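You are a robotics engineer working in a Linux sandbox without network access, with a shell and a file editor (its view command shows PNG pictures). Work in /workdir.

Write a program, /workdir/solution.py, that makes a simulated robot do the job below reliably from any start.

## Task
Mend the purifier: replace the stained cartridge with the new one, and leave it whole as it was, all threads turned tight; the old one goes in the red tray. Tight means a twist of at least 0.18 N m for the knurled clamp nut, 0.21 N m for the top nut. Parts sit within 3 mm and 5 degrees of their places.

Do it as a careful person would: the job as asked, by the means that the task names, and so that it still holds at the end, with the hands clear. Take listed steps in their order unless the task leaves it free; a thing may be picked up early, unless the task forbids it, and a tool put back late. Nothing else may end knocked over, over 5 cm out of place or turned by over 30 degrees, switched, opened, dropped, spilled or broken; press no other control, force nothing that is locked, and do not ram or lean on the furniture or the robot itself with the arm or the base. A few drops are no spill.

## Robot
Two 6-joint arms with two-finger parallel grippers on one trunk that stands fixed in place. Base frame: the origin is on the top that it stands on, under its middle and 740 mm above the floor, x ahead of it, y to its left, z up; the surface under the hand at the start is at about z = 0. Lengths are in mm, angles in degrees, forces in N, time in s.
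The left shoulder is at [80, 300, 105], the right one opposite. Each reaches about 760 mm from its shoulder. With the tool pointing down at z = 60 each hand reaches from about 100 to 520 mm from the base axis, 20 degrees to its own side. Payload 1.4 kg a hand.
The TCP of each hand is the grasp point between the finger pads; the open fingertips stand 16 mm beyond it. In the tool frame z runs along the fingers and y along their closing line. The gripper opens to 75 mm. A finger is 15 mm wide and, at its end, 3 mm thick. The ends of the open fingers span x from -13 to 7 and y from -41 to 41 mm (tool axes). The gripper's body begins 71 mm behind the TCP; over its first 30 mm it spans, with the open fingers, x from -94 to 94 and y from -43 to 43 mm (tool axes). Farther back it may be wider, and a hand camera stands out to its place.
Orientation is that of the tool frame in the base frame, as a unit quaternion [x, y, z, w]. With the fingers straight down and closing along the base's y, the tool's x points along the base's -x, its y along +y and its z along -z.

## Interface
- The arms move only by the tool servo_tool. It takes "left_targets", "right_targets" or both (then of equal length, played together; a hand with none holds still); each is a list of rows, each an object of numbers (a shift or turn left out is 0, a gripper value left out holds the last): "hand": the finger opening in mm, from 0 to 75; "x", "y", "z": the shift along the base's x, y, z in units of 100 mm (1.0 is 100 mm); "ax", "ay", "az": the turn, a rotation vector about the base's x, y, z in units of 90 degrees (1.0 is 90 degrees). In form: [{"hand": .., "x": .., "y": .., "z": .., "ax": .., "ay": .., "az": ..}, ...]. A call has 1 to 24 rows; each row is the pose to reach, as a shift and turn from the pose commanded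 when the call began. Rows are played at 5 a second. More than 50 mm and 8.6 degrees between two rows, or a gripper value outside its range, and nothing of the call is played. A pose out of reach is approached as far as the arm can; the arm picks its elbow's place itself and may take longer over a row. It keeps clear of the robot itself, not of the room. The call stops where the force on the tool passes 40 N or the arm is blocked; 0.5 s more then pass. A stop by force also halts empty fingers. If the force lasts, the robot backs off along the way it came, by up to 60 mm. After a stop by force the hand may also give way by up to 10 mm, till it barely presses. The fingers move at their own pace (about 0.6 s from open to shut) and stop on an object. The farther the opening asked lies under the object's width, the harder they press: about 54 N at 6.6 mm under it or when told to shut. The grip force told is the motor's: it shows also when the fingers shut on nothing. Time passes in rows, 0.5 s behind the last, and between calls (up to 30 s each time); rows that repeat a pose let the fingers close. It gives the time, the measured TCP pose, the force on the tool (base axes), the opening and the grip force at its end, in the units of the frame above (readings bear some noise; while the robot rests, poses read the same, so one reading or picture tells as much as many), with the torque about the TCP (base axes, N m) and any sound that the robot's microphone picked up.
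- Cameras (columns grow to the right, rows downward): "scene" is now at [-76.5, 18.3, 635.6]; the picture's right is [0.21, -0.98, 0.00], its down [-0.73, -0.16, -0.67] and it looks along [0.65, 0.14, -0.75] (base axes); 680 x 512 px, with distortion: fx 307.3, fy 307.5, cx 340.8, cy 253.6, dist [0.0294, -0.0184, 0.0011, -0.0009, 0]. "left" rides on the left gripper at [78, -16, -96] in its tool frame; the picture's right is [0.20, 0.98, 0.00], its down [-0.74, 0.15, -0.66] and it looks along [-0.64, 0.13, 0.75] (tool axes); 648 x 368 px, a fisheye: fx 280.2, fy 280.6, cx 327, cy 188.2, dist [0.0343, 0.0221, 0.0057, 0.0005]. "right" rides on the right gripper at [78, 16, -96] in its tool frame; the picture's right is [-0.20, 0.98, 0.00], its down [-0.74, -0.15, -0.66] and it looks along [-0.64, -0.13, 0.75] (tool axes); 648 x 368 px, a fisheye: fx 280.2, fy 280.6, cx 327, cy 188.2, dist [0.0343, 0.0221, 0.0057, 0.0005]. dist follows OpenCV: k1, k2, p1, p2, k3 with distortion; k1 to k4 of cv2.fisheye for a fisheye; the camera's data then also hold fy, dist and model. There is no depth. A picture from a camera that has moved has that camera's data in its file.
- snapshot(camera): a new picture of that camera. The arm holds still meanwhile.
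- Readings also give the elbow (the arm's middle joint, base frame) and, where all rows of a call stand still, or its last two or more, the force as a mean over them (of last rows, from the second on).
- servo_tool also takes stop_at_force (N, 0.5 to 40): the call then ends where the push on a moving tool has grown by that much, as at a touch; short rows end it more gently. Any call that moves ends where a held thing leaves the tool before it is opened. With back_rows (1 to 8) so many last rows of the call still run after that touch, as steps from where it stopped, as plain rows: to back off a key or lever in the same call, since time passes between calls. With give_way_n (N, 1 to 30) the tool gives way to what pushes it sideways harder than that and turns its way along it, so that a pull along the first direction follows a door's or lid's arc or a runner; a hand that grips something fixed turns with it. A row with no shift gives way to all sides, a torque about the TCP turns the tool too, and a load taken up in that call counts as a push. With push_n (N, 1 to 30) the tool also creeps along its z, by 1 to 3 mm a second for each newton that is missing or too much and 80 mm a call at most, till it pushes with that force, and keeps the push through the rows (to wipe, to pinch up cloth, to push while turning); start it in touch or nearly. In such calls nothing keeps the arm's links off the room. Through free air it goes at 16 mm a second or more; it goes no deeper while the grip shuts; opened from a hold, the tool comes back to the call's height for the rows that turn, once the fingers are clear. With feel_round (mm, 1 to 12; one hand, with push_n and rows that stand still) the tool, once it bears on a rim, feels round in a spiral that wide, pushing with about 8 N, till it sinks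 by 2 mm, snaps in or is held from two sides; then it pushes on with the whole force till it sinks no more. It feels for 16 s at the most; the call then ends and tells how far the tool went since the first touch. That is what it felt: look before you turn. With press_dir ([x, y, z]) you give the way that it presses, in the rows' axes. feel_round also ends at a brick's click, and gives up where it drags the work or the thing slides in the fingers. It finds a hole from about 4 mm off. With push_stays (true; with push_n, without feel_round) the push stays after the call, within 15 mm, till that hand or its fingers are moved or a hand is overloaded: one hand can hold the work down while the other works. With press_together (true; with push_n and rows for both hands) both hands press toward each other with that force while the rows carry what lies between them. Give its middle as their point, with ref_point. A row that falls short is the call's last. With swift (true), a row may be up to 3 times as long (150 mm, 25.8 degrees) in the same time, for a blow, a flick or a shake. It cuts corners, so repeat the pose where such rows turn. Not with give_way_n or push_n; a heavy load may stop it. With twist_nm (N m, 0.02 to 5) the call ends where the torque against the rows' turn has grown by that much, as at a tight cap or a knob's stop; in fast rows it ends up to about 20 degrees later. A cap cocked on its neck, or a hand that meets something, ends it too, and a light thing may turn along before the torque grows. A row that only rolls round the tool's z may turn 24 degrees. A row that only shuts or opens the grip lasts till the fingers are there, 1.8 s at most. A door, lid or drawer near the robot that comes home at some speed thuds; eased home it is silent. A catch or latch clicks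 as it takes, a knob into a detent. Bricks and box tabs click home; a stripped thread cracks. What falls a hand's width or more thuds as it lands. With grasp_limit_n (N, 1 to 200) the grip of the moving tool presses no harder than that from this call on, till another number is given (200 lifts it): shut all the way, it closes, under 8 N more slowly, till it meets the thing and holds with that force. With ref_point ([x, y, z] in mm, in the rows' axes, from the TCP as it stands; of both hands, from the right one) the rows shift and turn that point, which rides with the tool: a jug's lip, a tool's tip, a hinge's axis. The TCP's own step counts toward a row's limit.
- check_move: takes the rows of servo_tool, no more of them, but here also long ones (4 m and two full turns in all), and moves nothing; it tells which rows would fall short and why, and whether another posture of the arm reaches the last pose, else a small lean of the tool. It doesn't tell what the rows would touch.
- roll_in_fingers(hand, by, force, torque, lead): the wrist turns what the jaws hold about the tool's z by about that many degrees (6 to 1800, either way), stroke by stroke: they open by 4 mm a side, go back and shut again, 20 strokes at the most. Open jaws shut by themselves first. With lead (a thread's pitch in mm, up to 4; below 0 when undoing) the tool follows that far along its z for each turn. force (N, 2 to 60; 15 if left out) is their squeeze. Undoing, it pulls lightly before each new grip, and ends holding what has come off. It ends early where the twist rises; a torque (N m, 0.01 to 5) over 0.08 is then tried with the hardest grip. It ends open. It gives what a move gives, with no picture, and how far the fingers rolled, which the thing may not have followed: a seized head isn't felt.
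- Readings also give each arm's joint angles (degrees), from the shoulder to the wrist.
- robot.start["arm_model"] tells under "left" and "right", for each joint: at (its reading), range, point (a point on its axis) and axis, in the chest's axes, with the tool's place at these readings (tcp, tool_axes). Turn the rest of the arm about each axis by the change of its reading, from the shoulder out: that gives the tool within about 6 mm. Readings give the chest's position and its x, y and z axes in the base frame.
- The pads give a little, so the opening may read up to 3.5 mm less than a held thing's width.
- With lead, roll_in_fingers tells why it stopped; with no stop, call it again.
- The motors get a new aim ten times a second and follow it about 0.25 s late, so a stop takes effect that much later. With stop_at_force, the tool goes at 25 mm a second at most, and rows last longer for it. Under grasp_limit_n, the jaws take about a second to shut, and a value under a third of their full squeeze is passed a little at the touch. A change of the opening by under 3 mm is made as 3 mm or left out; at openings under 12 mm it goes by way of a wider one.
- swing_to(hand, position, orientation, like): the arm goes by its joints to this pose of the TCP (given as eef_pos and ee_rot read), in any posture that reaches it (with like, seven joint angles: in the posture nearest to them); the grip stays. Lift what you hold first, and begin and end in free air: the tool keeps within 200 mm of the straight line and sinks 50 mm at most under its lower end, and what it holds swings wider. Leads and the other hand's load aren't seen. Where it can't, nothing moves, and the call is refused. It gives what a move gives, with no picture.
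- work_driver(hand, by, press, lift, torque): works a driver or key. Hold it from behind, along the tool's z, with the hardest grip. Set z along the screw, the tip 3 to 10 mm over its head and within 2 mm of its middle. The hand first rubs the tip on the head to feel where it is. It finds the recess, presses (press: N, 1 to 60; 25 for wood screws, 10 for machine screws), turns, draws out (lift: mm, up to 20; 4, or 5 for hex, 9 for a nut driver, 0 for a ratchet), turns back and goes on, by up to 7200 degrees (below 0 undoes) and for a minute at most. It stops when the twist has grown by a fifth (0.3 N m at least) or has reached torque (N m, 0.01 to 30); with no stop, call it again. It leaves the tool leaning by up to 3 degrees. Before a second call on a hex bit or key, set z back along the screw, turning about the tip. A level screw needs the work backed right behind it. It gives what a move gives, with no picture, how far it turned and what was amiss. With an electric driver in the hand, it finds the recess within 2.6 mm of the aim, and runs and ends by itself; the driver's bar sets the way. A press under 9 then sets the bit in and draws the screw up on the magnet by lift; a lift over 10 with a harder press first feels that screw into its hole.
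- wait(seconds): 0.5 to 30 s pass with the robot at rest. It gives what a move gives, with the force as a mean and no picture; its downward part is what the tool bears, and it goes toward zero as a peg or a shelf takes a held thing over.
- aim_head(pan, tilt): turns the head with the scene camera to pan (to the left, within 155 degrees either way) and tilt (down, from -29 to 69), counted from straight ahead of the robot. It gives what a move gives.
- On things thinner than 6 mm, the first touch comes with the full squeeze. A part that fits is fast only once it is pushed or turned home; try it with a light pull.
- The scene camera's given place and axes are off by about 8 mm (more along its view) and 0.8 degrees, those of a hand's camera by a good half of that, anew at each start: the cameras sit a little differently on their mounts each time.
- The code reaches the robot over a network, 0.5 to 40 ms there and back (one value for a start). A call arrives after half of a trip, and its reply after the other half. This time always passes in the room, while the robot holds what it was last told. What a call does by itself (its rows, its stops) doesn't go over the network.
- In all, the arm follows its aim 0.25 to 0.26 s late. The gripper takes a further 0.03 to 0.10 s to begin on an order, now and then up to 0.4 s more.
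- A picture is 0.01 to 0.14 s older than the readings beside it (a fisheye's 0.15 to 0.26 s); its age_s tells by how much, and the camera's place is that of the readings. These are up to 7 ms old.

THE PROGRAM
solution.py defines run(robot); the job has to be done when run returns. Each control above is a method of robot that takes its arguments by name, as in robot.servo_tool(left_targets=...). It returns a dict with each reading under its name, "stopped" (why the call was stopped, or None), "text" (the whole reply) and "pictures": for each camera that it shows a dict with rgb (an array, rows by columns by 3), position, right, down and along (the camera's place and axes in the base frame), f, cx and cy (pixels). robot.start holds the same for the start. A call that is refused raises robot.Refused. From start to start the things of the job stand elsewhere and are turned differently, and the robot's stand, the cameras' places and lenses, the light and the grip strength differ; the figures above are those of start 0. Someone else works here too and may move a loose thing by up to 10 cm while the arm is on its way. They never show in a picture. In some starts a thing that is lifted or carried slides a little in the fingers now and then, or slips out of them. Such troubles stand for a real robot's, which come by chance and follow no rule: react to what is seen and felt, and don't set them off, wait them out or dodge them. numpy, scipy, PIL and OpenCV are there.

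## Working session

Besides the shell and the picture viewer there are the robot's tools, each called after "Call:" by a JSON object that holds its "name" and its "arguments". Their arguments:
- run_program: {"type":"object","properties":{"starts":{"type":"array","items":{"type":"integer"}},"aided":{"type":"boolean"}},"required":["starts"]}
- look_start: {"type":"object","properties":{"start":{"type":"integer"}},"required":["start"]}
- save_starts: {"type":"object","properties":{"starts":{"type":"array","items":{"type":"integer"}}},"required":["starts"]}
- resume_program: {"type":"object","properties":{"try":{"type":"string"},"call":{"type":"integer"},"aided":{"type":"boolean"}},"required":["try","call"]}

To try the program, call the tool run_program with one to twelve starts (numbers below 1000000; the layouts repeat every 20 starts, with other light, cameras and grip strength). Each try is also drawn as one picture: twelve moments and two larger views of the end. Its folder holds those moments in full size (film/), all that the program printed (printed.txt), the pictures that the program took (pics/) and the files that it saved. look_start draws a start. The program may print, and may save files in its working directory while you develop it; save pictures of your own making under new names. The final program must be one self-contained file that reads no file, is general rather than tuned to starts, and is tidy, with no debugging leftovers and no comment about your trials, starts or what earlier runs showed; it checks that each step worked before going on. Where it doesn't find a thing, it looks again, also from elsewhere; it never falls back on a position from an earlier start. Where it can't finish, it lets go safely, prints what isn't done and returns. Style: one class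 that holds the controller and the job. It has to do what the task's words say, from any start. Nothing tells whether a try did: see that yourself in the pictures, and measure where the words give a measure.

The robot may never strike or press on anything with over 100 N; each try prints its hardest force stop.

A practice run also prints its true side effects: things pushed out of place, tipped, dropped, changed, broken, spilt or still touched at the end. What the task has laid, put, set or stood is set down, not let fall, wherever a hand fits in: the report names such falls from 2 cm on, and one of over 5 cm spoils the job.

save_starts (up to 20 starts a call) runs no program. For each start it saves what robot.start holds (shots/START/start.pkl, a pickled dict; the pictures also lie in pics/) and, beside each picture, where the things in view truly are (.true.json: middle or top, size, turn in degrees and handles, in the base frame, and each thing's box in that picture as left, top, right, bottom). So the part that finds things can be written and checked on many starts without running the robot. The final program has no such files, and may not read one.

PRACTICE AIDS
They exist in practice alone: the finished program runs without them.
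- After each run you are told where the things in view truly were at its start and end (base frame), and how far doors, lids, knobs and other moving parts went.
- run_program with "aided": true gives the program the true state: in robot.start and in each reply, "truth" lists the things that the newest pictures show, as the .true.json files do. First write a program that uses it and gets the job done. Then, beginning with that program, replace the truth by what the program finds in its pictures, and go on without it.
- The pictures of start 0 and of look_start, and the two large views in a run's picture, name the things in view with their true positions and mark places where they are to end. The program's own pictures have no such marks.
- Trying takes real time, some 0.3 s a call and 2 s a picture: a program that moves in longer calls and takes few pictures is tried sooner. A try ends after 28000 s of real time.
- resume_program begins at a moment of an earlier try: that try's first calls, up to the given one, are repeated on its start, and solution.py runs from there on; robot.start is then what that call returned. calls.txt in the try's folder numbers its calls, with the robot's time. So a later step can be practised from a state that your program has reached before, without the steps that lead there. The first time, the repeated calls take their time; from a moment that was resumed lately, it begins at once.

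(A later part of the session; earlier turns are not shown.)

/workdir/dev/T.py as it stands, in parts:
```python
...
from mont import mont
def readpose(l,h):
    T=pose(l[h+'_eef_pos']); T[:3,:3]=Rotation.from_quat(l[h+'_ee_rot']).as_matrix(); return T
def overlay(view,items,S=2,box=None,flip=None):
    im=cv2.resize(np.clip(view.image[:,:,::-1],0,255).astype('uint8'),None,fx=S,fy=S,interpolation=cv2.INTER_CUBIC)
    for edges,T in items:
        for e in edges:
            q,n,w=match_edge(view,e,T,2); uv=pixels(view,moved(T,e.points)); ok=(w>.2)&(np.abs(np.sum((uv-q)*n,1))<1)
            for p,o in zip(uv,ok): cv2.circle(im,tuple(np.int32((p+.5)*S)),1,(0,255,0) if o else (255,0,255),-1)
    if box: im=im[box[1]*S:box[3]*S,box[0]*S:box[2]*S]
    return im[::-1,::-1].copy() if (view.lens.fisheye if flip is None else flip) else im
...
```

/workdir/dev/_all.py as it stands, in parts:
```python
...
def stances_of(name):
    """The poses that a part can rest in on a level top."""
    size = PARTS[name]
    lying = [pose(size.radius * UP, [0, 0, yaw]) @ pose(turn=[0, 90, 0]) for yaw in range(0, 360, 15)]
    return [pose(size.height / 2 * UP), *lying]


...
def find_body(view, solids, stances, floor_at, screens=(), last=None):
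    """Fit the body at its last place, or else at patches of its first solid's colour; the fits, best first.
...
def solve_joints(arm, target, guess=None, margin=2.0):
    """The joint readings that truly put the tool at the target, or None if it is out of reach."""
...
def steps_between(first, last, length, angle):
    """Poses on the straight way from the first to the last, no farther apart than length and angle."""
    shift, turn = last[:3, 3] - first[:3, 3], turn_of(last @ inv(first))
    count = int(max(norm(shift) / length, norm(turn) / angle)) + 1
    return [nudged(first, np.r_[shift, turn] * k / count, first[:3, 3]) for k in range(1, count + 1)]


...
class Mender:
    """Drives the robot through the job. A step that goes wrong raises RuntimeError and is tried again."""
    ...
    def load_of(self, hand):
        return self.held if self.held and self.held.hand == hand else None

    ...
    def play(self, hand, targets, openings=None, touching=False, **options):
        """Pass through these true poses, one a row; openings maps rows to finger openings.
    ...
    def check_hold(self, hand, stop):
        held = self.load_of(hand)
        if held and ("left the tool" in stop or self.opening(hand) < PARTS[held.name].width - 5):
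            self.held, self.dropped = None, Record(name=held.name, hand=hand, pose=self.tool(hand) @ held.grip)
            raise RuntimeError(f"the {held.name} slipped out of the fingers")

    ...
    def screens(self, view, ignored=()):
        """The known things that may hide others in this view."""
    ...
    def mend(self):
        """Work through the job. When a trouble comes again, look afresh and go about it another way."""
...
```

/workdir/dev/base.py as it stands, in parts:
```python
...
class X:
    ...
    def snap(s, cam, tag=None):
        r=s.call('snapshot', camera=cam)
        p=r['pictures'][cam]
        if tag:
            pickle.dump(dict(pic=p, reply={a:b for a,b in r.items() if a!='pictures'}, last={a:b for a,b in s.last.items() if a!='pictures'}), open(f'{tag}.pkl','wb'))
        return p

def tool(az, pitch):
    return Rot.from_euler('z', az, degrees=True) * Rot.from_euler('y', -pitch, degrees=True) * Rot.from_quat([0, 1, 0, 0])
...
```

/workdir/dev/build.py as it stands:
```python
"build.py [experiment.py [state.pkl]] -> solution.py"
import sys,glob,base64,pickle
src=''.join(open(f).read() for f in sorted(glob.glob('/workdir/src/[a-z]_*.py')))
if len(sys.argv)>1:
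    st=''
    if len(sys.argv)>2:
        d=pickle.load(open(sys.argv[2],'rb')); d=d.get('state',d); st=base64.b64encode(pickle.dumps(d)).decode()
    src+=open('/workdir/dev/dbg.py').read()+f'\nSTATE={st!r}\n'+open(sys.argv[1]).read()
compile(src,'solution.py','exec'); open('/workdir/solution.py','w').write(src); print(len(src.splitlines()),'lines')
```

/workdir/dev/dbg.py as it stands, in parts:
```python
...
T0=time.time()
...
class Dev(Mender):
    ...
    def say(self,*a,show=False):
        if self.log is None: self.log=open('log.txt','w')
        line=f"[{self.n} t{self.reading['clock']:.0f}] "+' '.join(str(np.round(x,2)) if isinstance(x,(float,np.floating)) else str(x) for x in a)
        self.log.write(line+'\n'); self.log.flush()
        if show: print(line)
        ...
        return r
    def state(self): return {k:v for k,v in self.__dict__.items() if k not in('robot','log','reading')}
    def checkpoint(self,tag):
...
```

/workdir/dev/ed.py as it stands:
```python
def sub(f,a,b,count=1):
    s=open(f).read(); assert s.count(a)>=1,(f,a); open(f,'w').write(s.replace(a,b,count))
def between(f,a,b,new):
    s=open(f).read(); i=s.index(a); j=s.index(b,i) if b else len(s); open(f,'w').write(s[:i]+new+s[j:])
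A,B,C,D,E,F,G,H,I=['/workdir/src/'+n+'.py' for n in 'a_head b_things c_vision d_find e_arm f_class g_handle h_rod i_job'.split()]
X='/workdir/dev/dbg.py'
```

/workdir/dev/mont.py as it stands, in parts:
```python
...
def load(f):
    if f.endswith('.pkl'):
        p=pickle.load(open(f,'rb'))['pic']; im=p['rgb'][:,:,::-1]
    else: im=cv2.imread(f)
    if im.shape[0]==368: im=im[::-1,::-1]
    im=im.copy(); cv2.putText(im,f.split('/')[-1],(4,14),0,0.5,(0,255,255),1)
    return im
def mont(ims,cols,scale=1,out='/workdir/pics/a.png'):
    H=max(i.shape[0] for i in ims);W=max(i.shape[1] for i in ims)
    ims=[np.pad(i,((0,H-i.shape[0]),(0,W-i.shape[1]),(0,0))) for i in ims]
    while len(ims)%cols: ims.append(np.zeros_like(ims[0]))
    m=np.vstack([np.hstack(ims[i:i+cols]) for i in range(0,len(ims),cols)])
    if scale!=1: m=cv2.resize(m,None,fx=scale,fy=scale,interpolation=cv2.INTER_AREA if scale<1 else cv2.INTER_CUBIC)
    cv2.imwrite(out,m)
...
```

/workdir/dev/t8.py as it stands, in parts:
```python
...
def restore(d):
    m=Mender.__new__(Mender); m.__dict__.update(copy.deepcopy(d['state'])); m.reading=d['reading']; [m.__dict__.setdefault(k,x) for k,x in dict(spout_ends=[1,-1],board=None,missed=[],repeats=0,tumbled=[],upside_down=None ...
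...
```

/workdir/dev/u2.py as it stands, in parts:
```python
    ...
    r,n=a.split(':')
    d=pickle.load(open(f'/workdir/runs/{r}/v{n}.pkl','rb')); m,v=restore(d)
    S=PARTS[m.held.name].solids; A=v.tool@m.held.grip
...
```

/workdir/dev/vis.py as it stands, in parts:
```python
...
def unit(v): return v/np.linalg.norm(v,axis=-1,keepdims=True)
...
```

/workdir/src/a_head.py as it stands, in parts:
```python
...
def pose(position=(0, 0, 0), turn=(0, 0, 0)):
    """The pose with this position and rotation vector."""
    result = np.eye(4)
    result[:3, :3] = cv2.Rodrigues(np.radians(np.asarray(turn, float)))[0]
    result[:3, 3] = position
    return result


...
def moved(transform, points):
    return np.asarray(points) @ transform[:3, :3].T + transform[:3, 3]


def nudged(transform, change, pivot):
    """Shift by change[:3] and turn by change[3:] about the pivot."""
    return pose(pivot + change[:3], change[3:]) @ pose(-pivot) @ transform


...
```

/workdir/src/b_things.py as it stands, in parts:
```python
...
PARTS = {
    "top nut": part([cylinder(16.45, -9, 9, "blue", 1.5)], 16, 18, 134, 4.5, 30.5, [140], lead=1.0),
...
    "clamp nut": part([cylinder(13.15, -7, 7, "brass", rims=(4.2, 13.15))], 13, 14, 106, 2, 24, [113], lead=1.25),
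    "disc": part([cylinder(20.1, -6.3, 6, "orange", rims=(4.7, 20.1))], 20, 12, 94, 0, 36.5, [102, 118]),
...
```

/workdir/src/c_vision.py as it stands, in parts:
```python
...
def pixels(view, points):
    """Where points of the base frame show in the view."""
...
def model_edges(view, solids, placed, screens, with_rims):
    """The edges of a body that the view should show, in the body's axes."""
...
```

```bash
cd /workdir; find runs/00* runs/01[0-5]_* runs/018* runs/019* runs/020* runs/021* runs/023* -name '*.pkl' -delete; python - <<'EOF'
import glob,os,re
for f in glob.glob('/workdir/runs/025_start58/v*.pkl'):
    n=int(re.findall(r'v(\d+)',f)[0])
    if 440<n<1530: os.remove(f)
EOF
du -sh runs/* | sort -h | tail -4; du -sh runs
cd dev; cat > v4.py <<'EOF'
"v4.py name run:call... : the fits of a loose part, zoomed"
from t8 import *
name=sys.argv[1]; ims=[]
for a in sys.argv[2:]:
    r,n=a.split(':'); d=pickle.load(open(f'/workdir/runs/{r}/v{n}.pkl','rb')); m,v=restore(d); S=PARTS[name].solids; last=m.loose.get(name)
    fits=find_body(v,S,stances_of(name),m.floor_at,m.screens(v,[name]),last)
    print(n,'last',None if last is None else (last[:3,3].round(),last[:3,2].round(2)),[(float(round(f.score,2)),float(round(f.support,2)),f.count,f.pose[:3,3].round().tolist(),f.pose[:3,2].round(2).tolist()) for f in fits[:3]])
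    P=fits[0].pose if fits else last; c=pixels(v,P[:3,3][None])[0]; h=int(max(25,1.3*max(PARTS[name].height,2*PARTS[name].radius)*280/norm(P[:3,3]-v.pose[:3,3]))); h=min(h,180)
    x,y=np.clip(c,h,np.array(v.image.shape[1::-1])-h).astype(int); K=max(2,200//h)
    im=overlay(v,[(model_edges(v,S,P,[],True),P)],S=K,box=(x-h,y-h,x+h,y+h)); im=cv2.resize(im,(330,330)); cv2.putText(im,n,(5,20),0,.7,(0,255,255),2); ims.append(im)
cv2.imwrite('/workdir/pics/a.png',np.hstack(ims))
EOF
cat > r5.py <<'EOF'
import random
MOST_SETBACKS=6
class Dev2(Dev):
    """lets go of parts on purpose, to practise finding them"""
    began=0
    def step(self):
        self.began=self.n; return Dev.step(self)
    def call(self,control,**k):
        if self.n-self.began>230: raise KeyboardInterrupt('step too long')
        return Dev.call(self,control,**k)
    def travel(self,hand,goal,opening=None):
        held=self.load_of(hand)
        if held:
            near=norm(self.tool(hand)[:2,3]-self.purifier[:2,3])<35; key=(held.name,'rod' if near else 'table')
            if key in self.events:
                self.events.remove(key); self.watch=(held.name,); R=self.rng; T=self.tool(hand); a=R.uniform(0,360)
                way=moved(pose(turn=[0,0,a]),[R.uniform(12,50) if near else R.uniform(0,10),0,R.uniform(5,25)])
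                if near: way[:2]=unit(goal[:2,3]-T[:2,3])*norm(way[:2])
                end=nudged(T,np.r_[way,T[:3,1]*R.uniform(-5,35)*(not near)],T[:3,3]); rows=steps_between(T,end,12,8)
                if solve_joints(self.arms[hand],end,self.arms[hand].joints) is None: rows,end=[T],T
                self.held=None; Mender.play(self,hand,[*rows,end],{max(0,len(rows)-2):PARTS[held.name].width+14}); self.held=held
                self.say('INDUCED',key,(self.tool(hand)@held.grip)[:3,3],show=True); self.check_hold(hand,'left the tool')
        return Dev.travel(self,hand,goal,opening)
def run(robot):
    m=Dev2(robot); m.rng=random.Random(int(abs(robot.start['pictures']['scene']['rgb'].astype(float).sum())))
    names=list(PARTS)
    m.events=[(n,'table') for n in m.rng.sample([n for n in names if n!='old cartridge'],2)]+[(m.rng.choice(['top nut','clamp nut','disc']),'rod')]
    m.say('events',m.events)
    try: m.mend()
    except BaseException: m.say(traceback.format_exc()[-300:],show=True)
    m.say('END fitted',len(m.fitted),f'wall {time.time()-T0:.0f}',show=True)
EOF
python - <<'EOF'
from ed import *
sub(X,"pickle.dump(dict(pic=p,","pickle.dump(dict(pic=dict(p,rgb=cv2.imencode('.png',p['rgb'])[1]),")
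sub('/workdir/dev/T.py',"def readpose","""_load=pickle.load
def _load_view(f):
    d=_load(f)
    if isinstance(d,dict) and 'pic' in d and d['pic']['rgb'].ndim<3: d['pic']['rgb']=cv2.imdecode(d['pic']['rgb'],1)
    return d
pickle.load=_load_view
def readpose""")
sub(X,"if k not in('robot','log','reading')}","if k not in('robot','log','reading','rng')}")
EOF
sed -i 's/^MOST_SETBACKS=6/MOST_SETBACKS=4/' r5.py; python build.py r5.py; python smoke.py | tail -1
```

```text
121M	runs/016_start11
147M	runs/016_start6
149M	runs/016_start0
266M	runs/016_start13
2.5G	runs
1855 lines
[99 t0] END fitted 0 wall 22find: ‘runs/023*’: No such file or directory
```

Call:
{"name": "run_program", "arguments": {"starts": [60,66,67], "aided": true}}

```text
start 60: the program ran to its end; ended at 761 s after 447 calls; force stops 0; side effects: none; picture: runs/027_start60/film.png
truly, at the start (base frame, mm): purifier foot middle [288.0, 121.0, 72.0], turned -60.0 degrees; new cartridge middle [345.0, 313.0, 43.0], turned 16.0 degrees; purifier housing middle [282.0, 131.0, 79.0], turned -60.0 degrees; top nut middle [282.0, 131.0, 143.0], turned -60.0 degrees; scrap top [306.0, -109.0, 4.0], turned -112.0 degrees; spare board middle [310.0, 340.0, 10.0], turned -90.0 degrees; purifier leaflet middle [584.0, 268.0, 133.0], turned -92.0 degrees; red tray middle [306.0, -109.0, 15.0], turned -112.0 degrees
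truly, at the end (base frame, mm): purifier foot middle [288.0, 121.0, 72.0], turned -60.0 degrees; new cartridge middle [282.0, 132.0, 59.0], turned -20.0 degrees; pressure disc middle [283.0, 131.0, 100.0], turned -33.0 degrees; purifier housing middle [86.0, 154.0, 28.0], turned -45.0 degrees; knurled clamp nut middle [282.0, 131.0, 113.0], turned -29.0 degrees; top nut middle [278.0, -7.0, 16.0], turned -141.0 degrees; stained cartridge middle [305.0, -108.0, 39.0], turned -96.0 degrees; scrap top [306.0, -109.0, 4.0], turned -112.0 degrees; spare board middle [310.0, 340.0, 10.0], turned -90.0 degrees; red tray middle [306.0, -109.0, 15.0], turned -112.0 degrees; purifier leaflet middle [584.0, 268.0, 133.0], turned -92.0 degrees
[68 t127] INDUCED ('top nut', 'rod') [260.4 106.9 180.8]
Setback: the top nut slipped out of the fingers.
Setback: the top nut is nowhere to be seen.
Setback: the housing slipped out of the fingers.
[444 t753] INDUCED ('housing', 'table') [218.4  42.5 103.8]
Setback: the housing slipped out of the fingers.
Not done: the housing is not fitted; the top nut is not fitted.
[447 t761] END fitted 3 wall 3997

start 66: the program ran to its end; ended at 281 s after 183 calls; force stops 0; side effects: none; picture: runs/027_start66/film.png
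truly, at the start (base frame, mm): purifier foot middle [196.0, 102.0, 72.0], turned -63.0 degrees; new cartridge middle [233.0, 316.0, 43.0], turned 71.0 degrees; purifier housing middle [191.0, 113.0, 79.0], turned -63.0 degrees; top nut middle [191.0, 113.0, 143.0], turned -63.0 degrees; scrap top [219.0, -164.0, 4.0], turned -113.0 degrees; purifier leaflet middle [488.0, 324.0, 133.0], turned -94.0 degrees; spare board middle [210.0, 340.0, 10.0], turned -90.0 degrees; red tray middle [219.0, -164.0, 15.0], turned -113.0 degrees
truly, at the end (base frame, mm): purifier foot middle [197.0, 102.0, 72.0], turned -63.0 degrees; new cartridge middle [233.0, 316.0, 43.0], turned 71.0 degrees; purifier housing middle [191.0, 113.0, 79.0], turned -65.0 degrees; top nut middle [179.0, 108.0, 149.0], turned -73.0 degrees; scrap top [219.0, -164.0, 4.0], turned -113.0 degrees; spare board middle [210.0, 340.0, 10.0], turned -90.0 degrees; purifier leaflet middle [488.0, 324.0, 133.0], turned -94.0 degrees; red tray middle [219.0, -164.0, 15.0], turned -113.0 degrees
[72 t129] INDUCED ('top nut', 'rod') [199.   98.5 178.6]
Setback: the top nut slipped out of the fingers.
Setback: the left hand can't reach.
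Setback: the left hand can't reach.
Setback: the left hand can't reach.
Not done: the new cartridge is not fitted; the disc is not fitted; the clamp nut is not fitted; the housing is not fitted; the top nut is not fitted; the old cartridge is not in the red tray.
[183 t281] END fitted 0 wall 1321

start 67: the program ran to its end; ended at 867 s after 512 calls; force stops 0; side effects: none; picture: runs/027_start67/film.png
truly, at the start (base frame, mm): purifier foot middle [323.0, -17.0, 72.0], turned -115.0 degrees; new cartridge middle [280.0, 232.0, 43.0], turned 62.0 degrees; purifier housing middle [328.0, -7.0, 79.0], turned -115.0 degrees; top nut middle [328.0, -7.0, 143.0], turned -115.0 degrees; scrap top [246.0, -261.0, 4.0], turned -78.0 degrees; red tray middle [246.0, -261.0, 15.0], turned -78.0 degrees; spare board middle [260.0, 190.0, 10.0], turned -90.0 degrees; purifier leaflet middle [550.0, 27.0, 133.0], turned -83.0 degrees
truly, at the end (base frame, mm): purifier foot middle [323.0, -17.0, 72.0], turned -116.0 degrees; new cartridge middle [328.0, -7.0, 59.0], turned 138.0 degrees; pressure disc middle [329.0, -6.0, 100.0], turned -13.0 degrees; purifier housing middle [328.0, -7.0, 79.0], turned -122.0 degrees; knurled clamp nut middle [328.0, -6.0, 113.0], turned -113.0 degrees; top nut middle [121.0, -15.0, 9.0], turned 10.0 degrees; stained cartridge middle [245.0, -262.0, 39.0], turned 149.0 degrees; scrap top [246.0, -261.0, 4.0], turned -78.0 degrees; red tray middle [246.0, -261.0, 15.0], turned -78.0 degrees; spare board middle [260.0, 190.0, 10.0], turned -90.0 degrees; purifier leaflet middle [552.0, 27.0, 133.0], turned -84.0 degrees
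[166 t303] INDUCED ('disc', 'rod') [327.9  16.8 175.4]
Setback: the disc slipped out of the fingers.
[244 t424] INDUCED ('new cartridge', 'table') [280.1 234.7 102.3]
Setback: the new cartridge slipped out of the fingers.
Setback: the right hand is caught on the rod.
[511 t861] INDUCED ('top nut', 'table') [161.7  36.6  65.7]
Setback: the top nut slipped out of the fingers.
Not done: the top nut is not fitted.
[512 t867] END fitted 4 wall 4652
```

```bash
cd /workdir; ls; du -sh runs; wc -l src/*.py
```

```text
dev
pics
runs
shots
solution.py
src
src_ctx3
src_ctx4
src_ctx6
src_ctx7a
src_ctx7b
start0
2.7G	runs
  101 src/a_head.py
   75 src/b_things.py
  253 src/c_vision.py
  137 src/d_find.py
  175 src/e_arm.py
  454 src/f_class.py
  266 src/g_handle.py
  187 src/h_rod.py
   91 src/i_job.py
    4 src/j_run.py
 1743 total
## ctx7
turn-over (stand_in, upside_down, tumbled) written and verified in sim (run 025). r5.py = induced drops (run 026: 2/8 recovered; analysing).
```

```bash
cd /workdir; cat src/a_head.py src/b_things.py
```

```text
"""Replace the stained cartridge of a water purifier with a two-armed robot.

The purifier is a stack on a rod: cartridge, pressure disc, clamp nut, housing, top nut.
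The parts come off one by one and are parked on the table, the old cartridge goes in the
red tray, and the stack is rebuilt round the new one.

The arms' readings are millimetres and degrees off, so every step is aimed by the hand's
camera: models of the things are fitted to the edges in its pictures, and each sight of
the purifier also refines a model of that arm's error.

Lengths are in mm and angles in degrees. A pose is a 4 x 4 matrix in the base frame.
"""
from itertools import product
from types import SimpleNamespace as Record

import cv2
import numpy as np
from numpy.linalg import inv, norm
from scipy.spatial.transform import Rotation


# ---------------------------------------------------------------- geometry

UP = np.array([0.0, 0.0, 1.0])


def unit(vectors):
    return vectors / (norm(vectors, axis=-1, keepdims=True) + 1e-12)


def wrapped(angle):
    return (angle + 180) % 360 - 180


def bearing(vector):
    return np.degrees(np.arctan2(vector[1], vector[0]))


def pose(position=(0, 0, 0), turn=(0, 0, 0)):
    """The pose with this position and rotation vector."""
    result = np.eye(4)
    result[:3, :3] = cv2.Rodrigues(np.radians(np.asarray(turn, float)))[0]
    result[:3, 3] = position
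    return result


def turn_of(transform):
    return Rotation.from_matrix(transform[:3, :3]).as_rotvec(degrees=True)


def moved(transform, points):
    return np.asarray(points) @ transform[:3, :3].T + transform[:3, 3]


def nudged(transform, change, pivot):
    """Shift by change[:3] and turn by change[3:] about the pivot."""
    return pose(pivot + change[:3], change[3:]) @ pose(-pivot) @ transform


def tilt_of(transform):
    return np.degrees(np.arccos(np.clip(transform[2, 2], -1, 1)))


def circle(radius, height, count=48):
    angles = np.linspace(0, 2 * np.pi, count, endpoint=False)
    return np.c_[radius * np.cos(angles), radius * np.sin(angles), np.full(count, height)]


def cylinder(radius, low, high, colour, fillet=0.0, rims=(), bore=-np.inf):
    """A solid is a convex core swollen by a fillet. rims: the radii of sharp edges on its faces."""
    inner = radius - fillet

    def distance(points):
        off_axis = np.hypot(points[..., 0], points[..., 1])
        across = np.maximum(off_axis - inner, bore - off_axis)
        along = np.abs(points[..., 2] - (low + high) / 2) - (high - low) / 2 + fillet
        outside = np.hypot(np.maximum(across, 0), np.maximum(along, 0))
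        return outside + np.minimum(np.maximum(across, along), 0) - fillet

    core = np.vstack([circle(inner, low + fillet), circle(inner, high - fillet)])
    rims = [(circle(size, height, 24), facing) for size in rims for height, facing in ((high, UP), (low, -UP))]
    return Record(core=core, fillet=fillet, colour=colour, distance=distance, rims=rims)


def box(low, high, colour, fillet=0.0):
    low, high = np.array(low, float) + fillet, np.array(high, float) - fillet

    def distance(points):
        beyond = np.maximum(low - points, points - high)
        return norm(np.maximum(beyond, 0), axis=-1) + np.minimum(beyond.max(-1), 0) - fillet

    core = np.array(np.meshgrid(*zip(low, high))).reshape(3, -1).T
    return Record(core=core, fillet=fillet, colour=colour, distance=distance, rims=[])


def raised(solid, height):
    offset = height * UP
    return Record(core=solid.core + offset, fillet=solid.fillet, colour=solid.colour,
                  distance=lambda points: solid.distance(points - offset),
                  rims=[(rim + offset, facing) for rim, facing in solid.rims])


# ---------------------------------------------------------------- the things

def cartridge(colour):
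    return [cylinder(21.15, 28.4, 35, "blue", rims=(6.2, 21.15)), cylinder(20.9, -28.4, 28.4, colour),
            cylinder(21.15, -35, -28.4, "blue", rims=(6.2, 21.15))]


def part(solids, radius, height, seat, grip, width, ledges=(), lead=0.0):
    """A part's origin is its middle. seat: the height of its underside in the purifier; grip: how far
    under its top it is gripped; width: what the fingers then read; ledges: other heights of its underside
    where it can rest on the rod; lead: the pitch of its thread."""
    return Record(solids=solids, radius=radius, height=height, seat=seat, grip=grip, width=width, ledges=ledges,
                  lead=lead)


PARTS = {
    "top nut": part([cylinder(16.45, -9, 9, "blue", 1.5)], 16, 18, 134, 4.5, 30.5, [140], lead=1.0),
    "housing": part([cylinder(29, -55, 55, "black", rims=(4, 29))], 29, 110, 24, 30, 57, [30, 38]),
    "clamp nut": part([cylinder(13.15, -7, 7, "brass", rims=(4.2, 13.15))], 13, 14, 106, 2, 24, [113], lead=1.25),
    "disc": part([cylinder(20.1, -6.3, 6, "orange", rims=(4.7, 20.1))], 20, 12, 94, 0, 36.5, [102, 118]),
    "old cartridge": part(cartridge("table"), 21, 70, 24, 18, 38, [32]),
    "new cartridge": part(cartridge("white"), 21, 70, 24, 18, 38, [32]),
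}
ORDER = ["new cartridge", "disc", "clamp nut", "housing", "top nut"]
# These go on with one end up only.
HANDED = ["clamp nut", "housing", "top nut"]
ROD_TIP = 144.0
THREAD_TURNS = 5.8
MOST_SETBACKS = 12
# The twist, in N m, that both nuts are tightened with.
TWIST = 0.3
# The foot stands loose: the variance of x, y and yaw that a piece of work on it adds.
DRIFT = np.diag([0.7, 0.7, 0.5]) ** 2
FOOT = box([-69.3, -56.15, 0], [69.3, 56.15, 22.8], "white", 9.1)
FRAME = [FOOT, cylinder(35.5, 22, 29.5, None, bore=31), cylinder(5.7, 22, 31, "blue", 1.5),
         cylinder(3.9, 30, 117, None, 1.0), cylinder(2.65, 113, ROD_TIP, None, 1.3)]
# The foot's outline doesn't tell on which of two corners the spout stands.
SPOUTS = {1: box([45, 25, 0], [100, 55, 112], None), -1: box([-100, -55, 0], [-45, -25, 112], None)}
SPOUT_FOOT = np.vstack([circle(4, 23.5, 16), circle(8, 23.5, 16)]) + [52, 39, 0]
TRAY, TRAY_FLOOR = [box([-65, -55, 0], [65, 55, 34], "red", 8)], 4.0
BOARD = [box([-45, -45, 0], [45, 45, 8], "wood", 1), cylinder(6, 8, 20, None)]
LEAFLET, LEAFLET_LEAN = [box([0, -240, 0], [5, 240, 330], "white")], 36.0
BEHIND_LEAFLET = [box([0, -240, -150], [200, 240, 330], None)]
MAST = [cylinder(50, 0, 700, None)]
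ARM_BASE = [cylinder(98, 0, 100, None), cylinder(55, 0, 160, None)]


def seated(name):
    """The solids of a part at its place in the purifier."""
    return [raised(solid, PARTS[name].seat + PARTS[name].height / 2) for solid in PARTS[name].solids]


# ---------------------------------------------------------------- the hands

HANDS = ("left", "right")
# The ways to travel, lowest first: the height to rise to, and whether to draw the hand in.
ROUTES = [(0, False), (150, False), (210, False), (280, False), (290, True)]
GRIP_POINT = np.array([-1.5, 0.0, 7.0])
MOUNTS = {"left": pose([78.3, -16.2, -96.1], [-34.38, -27.93, 74.69]),
          "right": pose([78.3, 16.2, -96.1], [-29.5, -36.25, 96.82])}
# Half hidden by the fingers, a held part is fitted this much too near to the camera.
HELD_DEPTH = 1.0
# Corners of a finger's outline in tool axes; y counts outward from its pad.
FINGER_BACK = np.array([[6.4, 0.2, 14.2], [7.2, 2.75, 14.2], [7.2, 7.6, -13.3], [7.4, 23.3, -51.4]])
FINGER_FRONT = np.array([[6.4, 0.2, 14.2], [-4.6, -0.15, 13.15], [-32.9, 0.95, -18.6]])


def finger_distance(points, opening):
    """About how far points in tool axes lie outside the fingers and the gripper's body."""
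    x, y, z = points[..., 0], np.abs(points[..., 1]) - opening / 2, points[..., 2]
    thickness = np.interp(z, [-70, -51, -13.3, 14.2], [25, 23.3, 7.6, 2.7])
    finger = np.max([z - 14.2, x - 7.2, 0.75 * (0.89 * (z - 13.2) - 4.6 - x), -y, y - thickness], axis=0)
    return np.minimum(finger, np.max([z + 68, x - 25, np.abs(points[..., 1]) - 65], axis=0))
```

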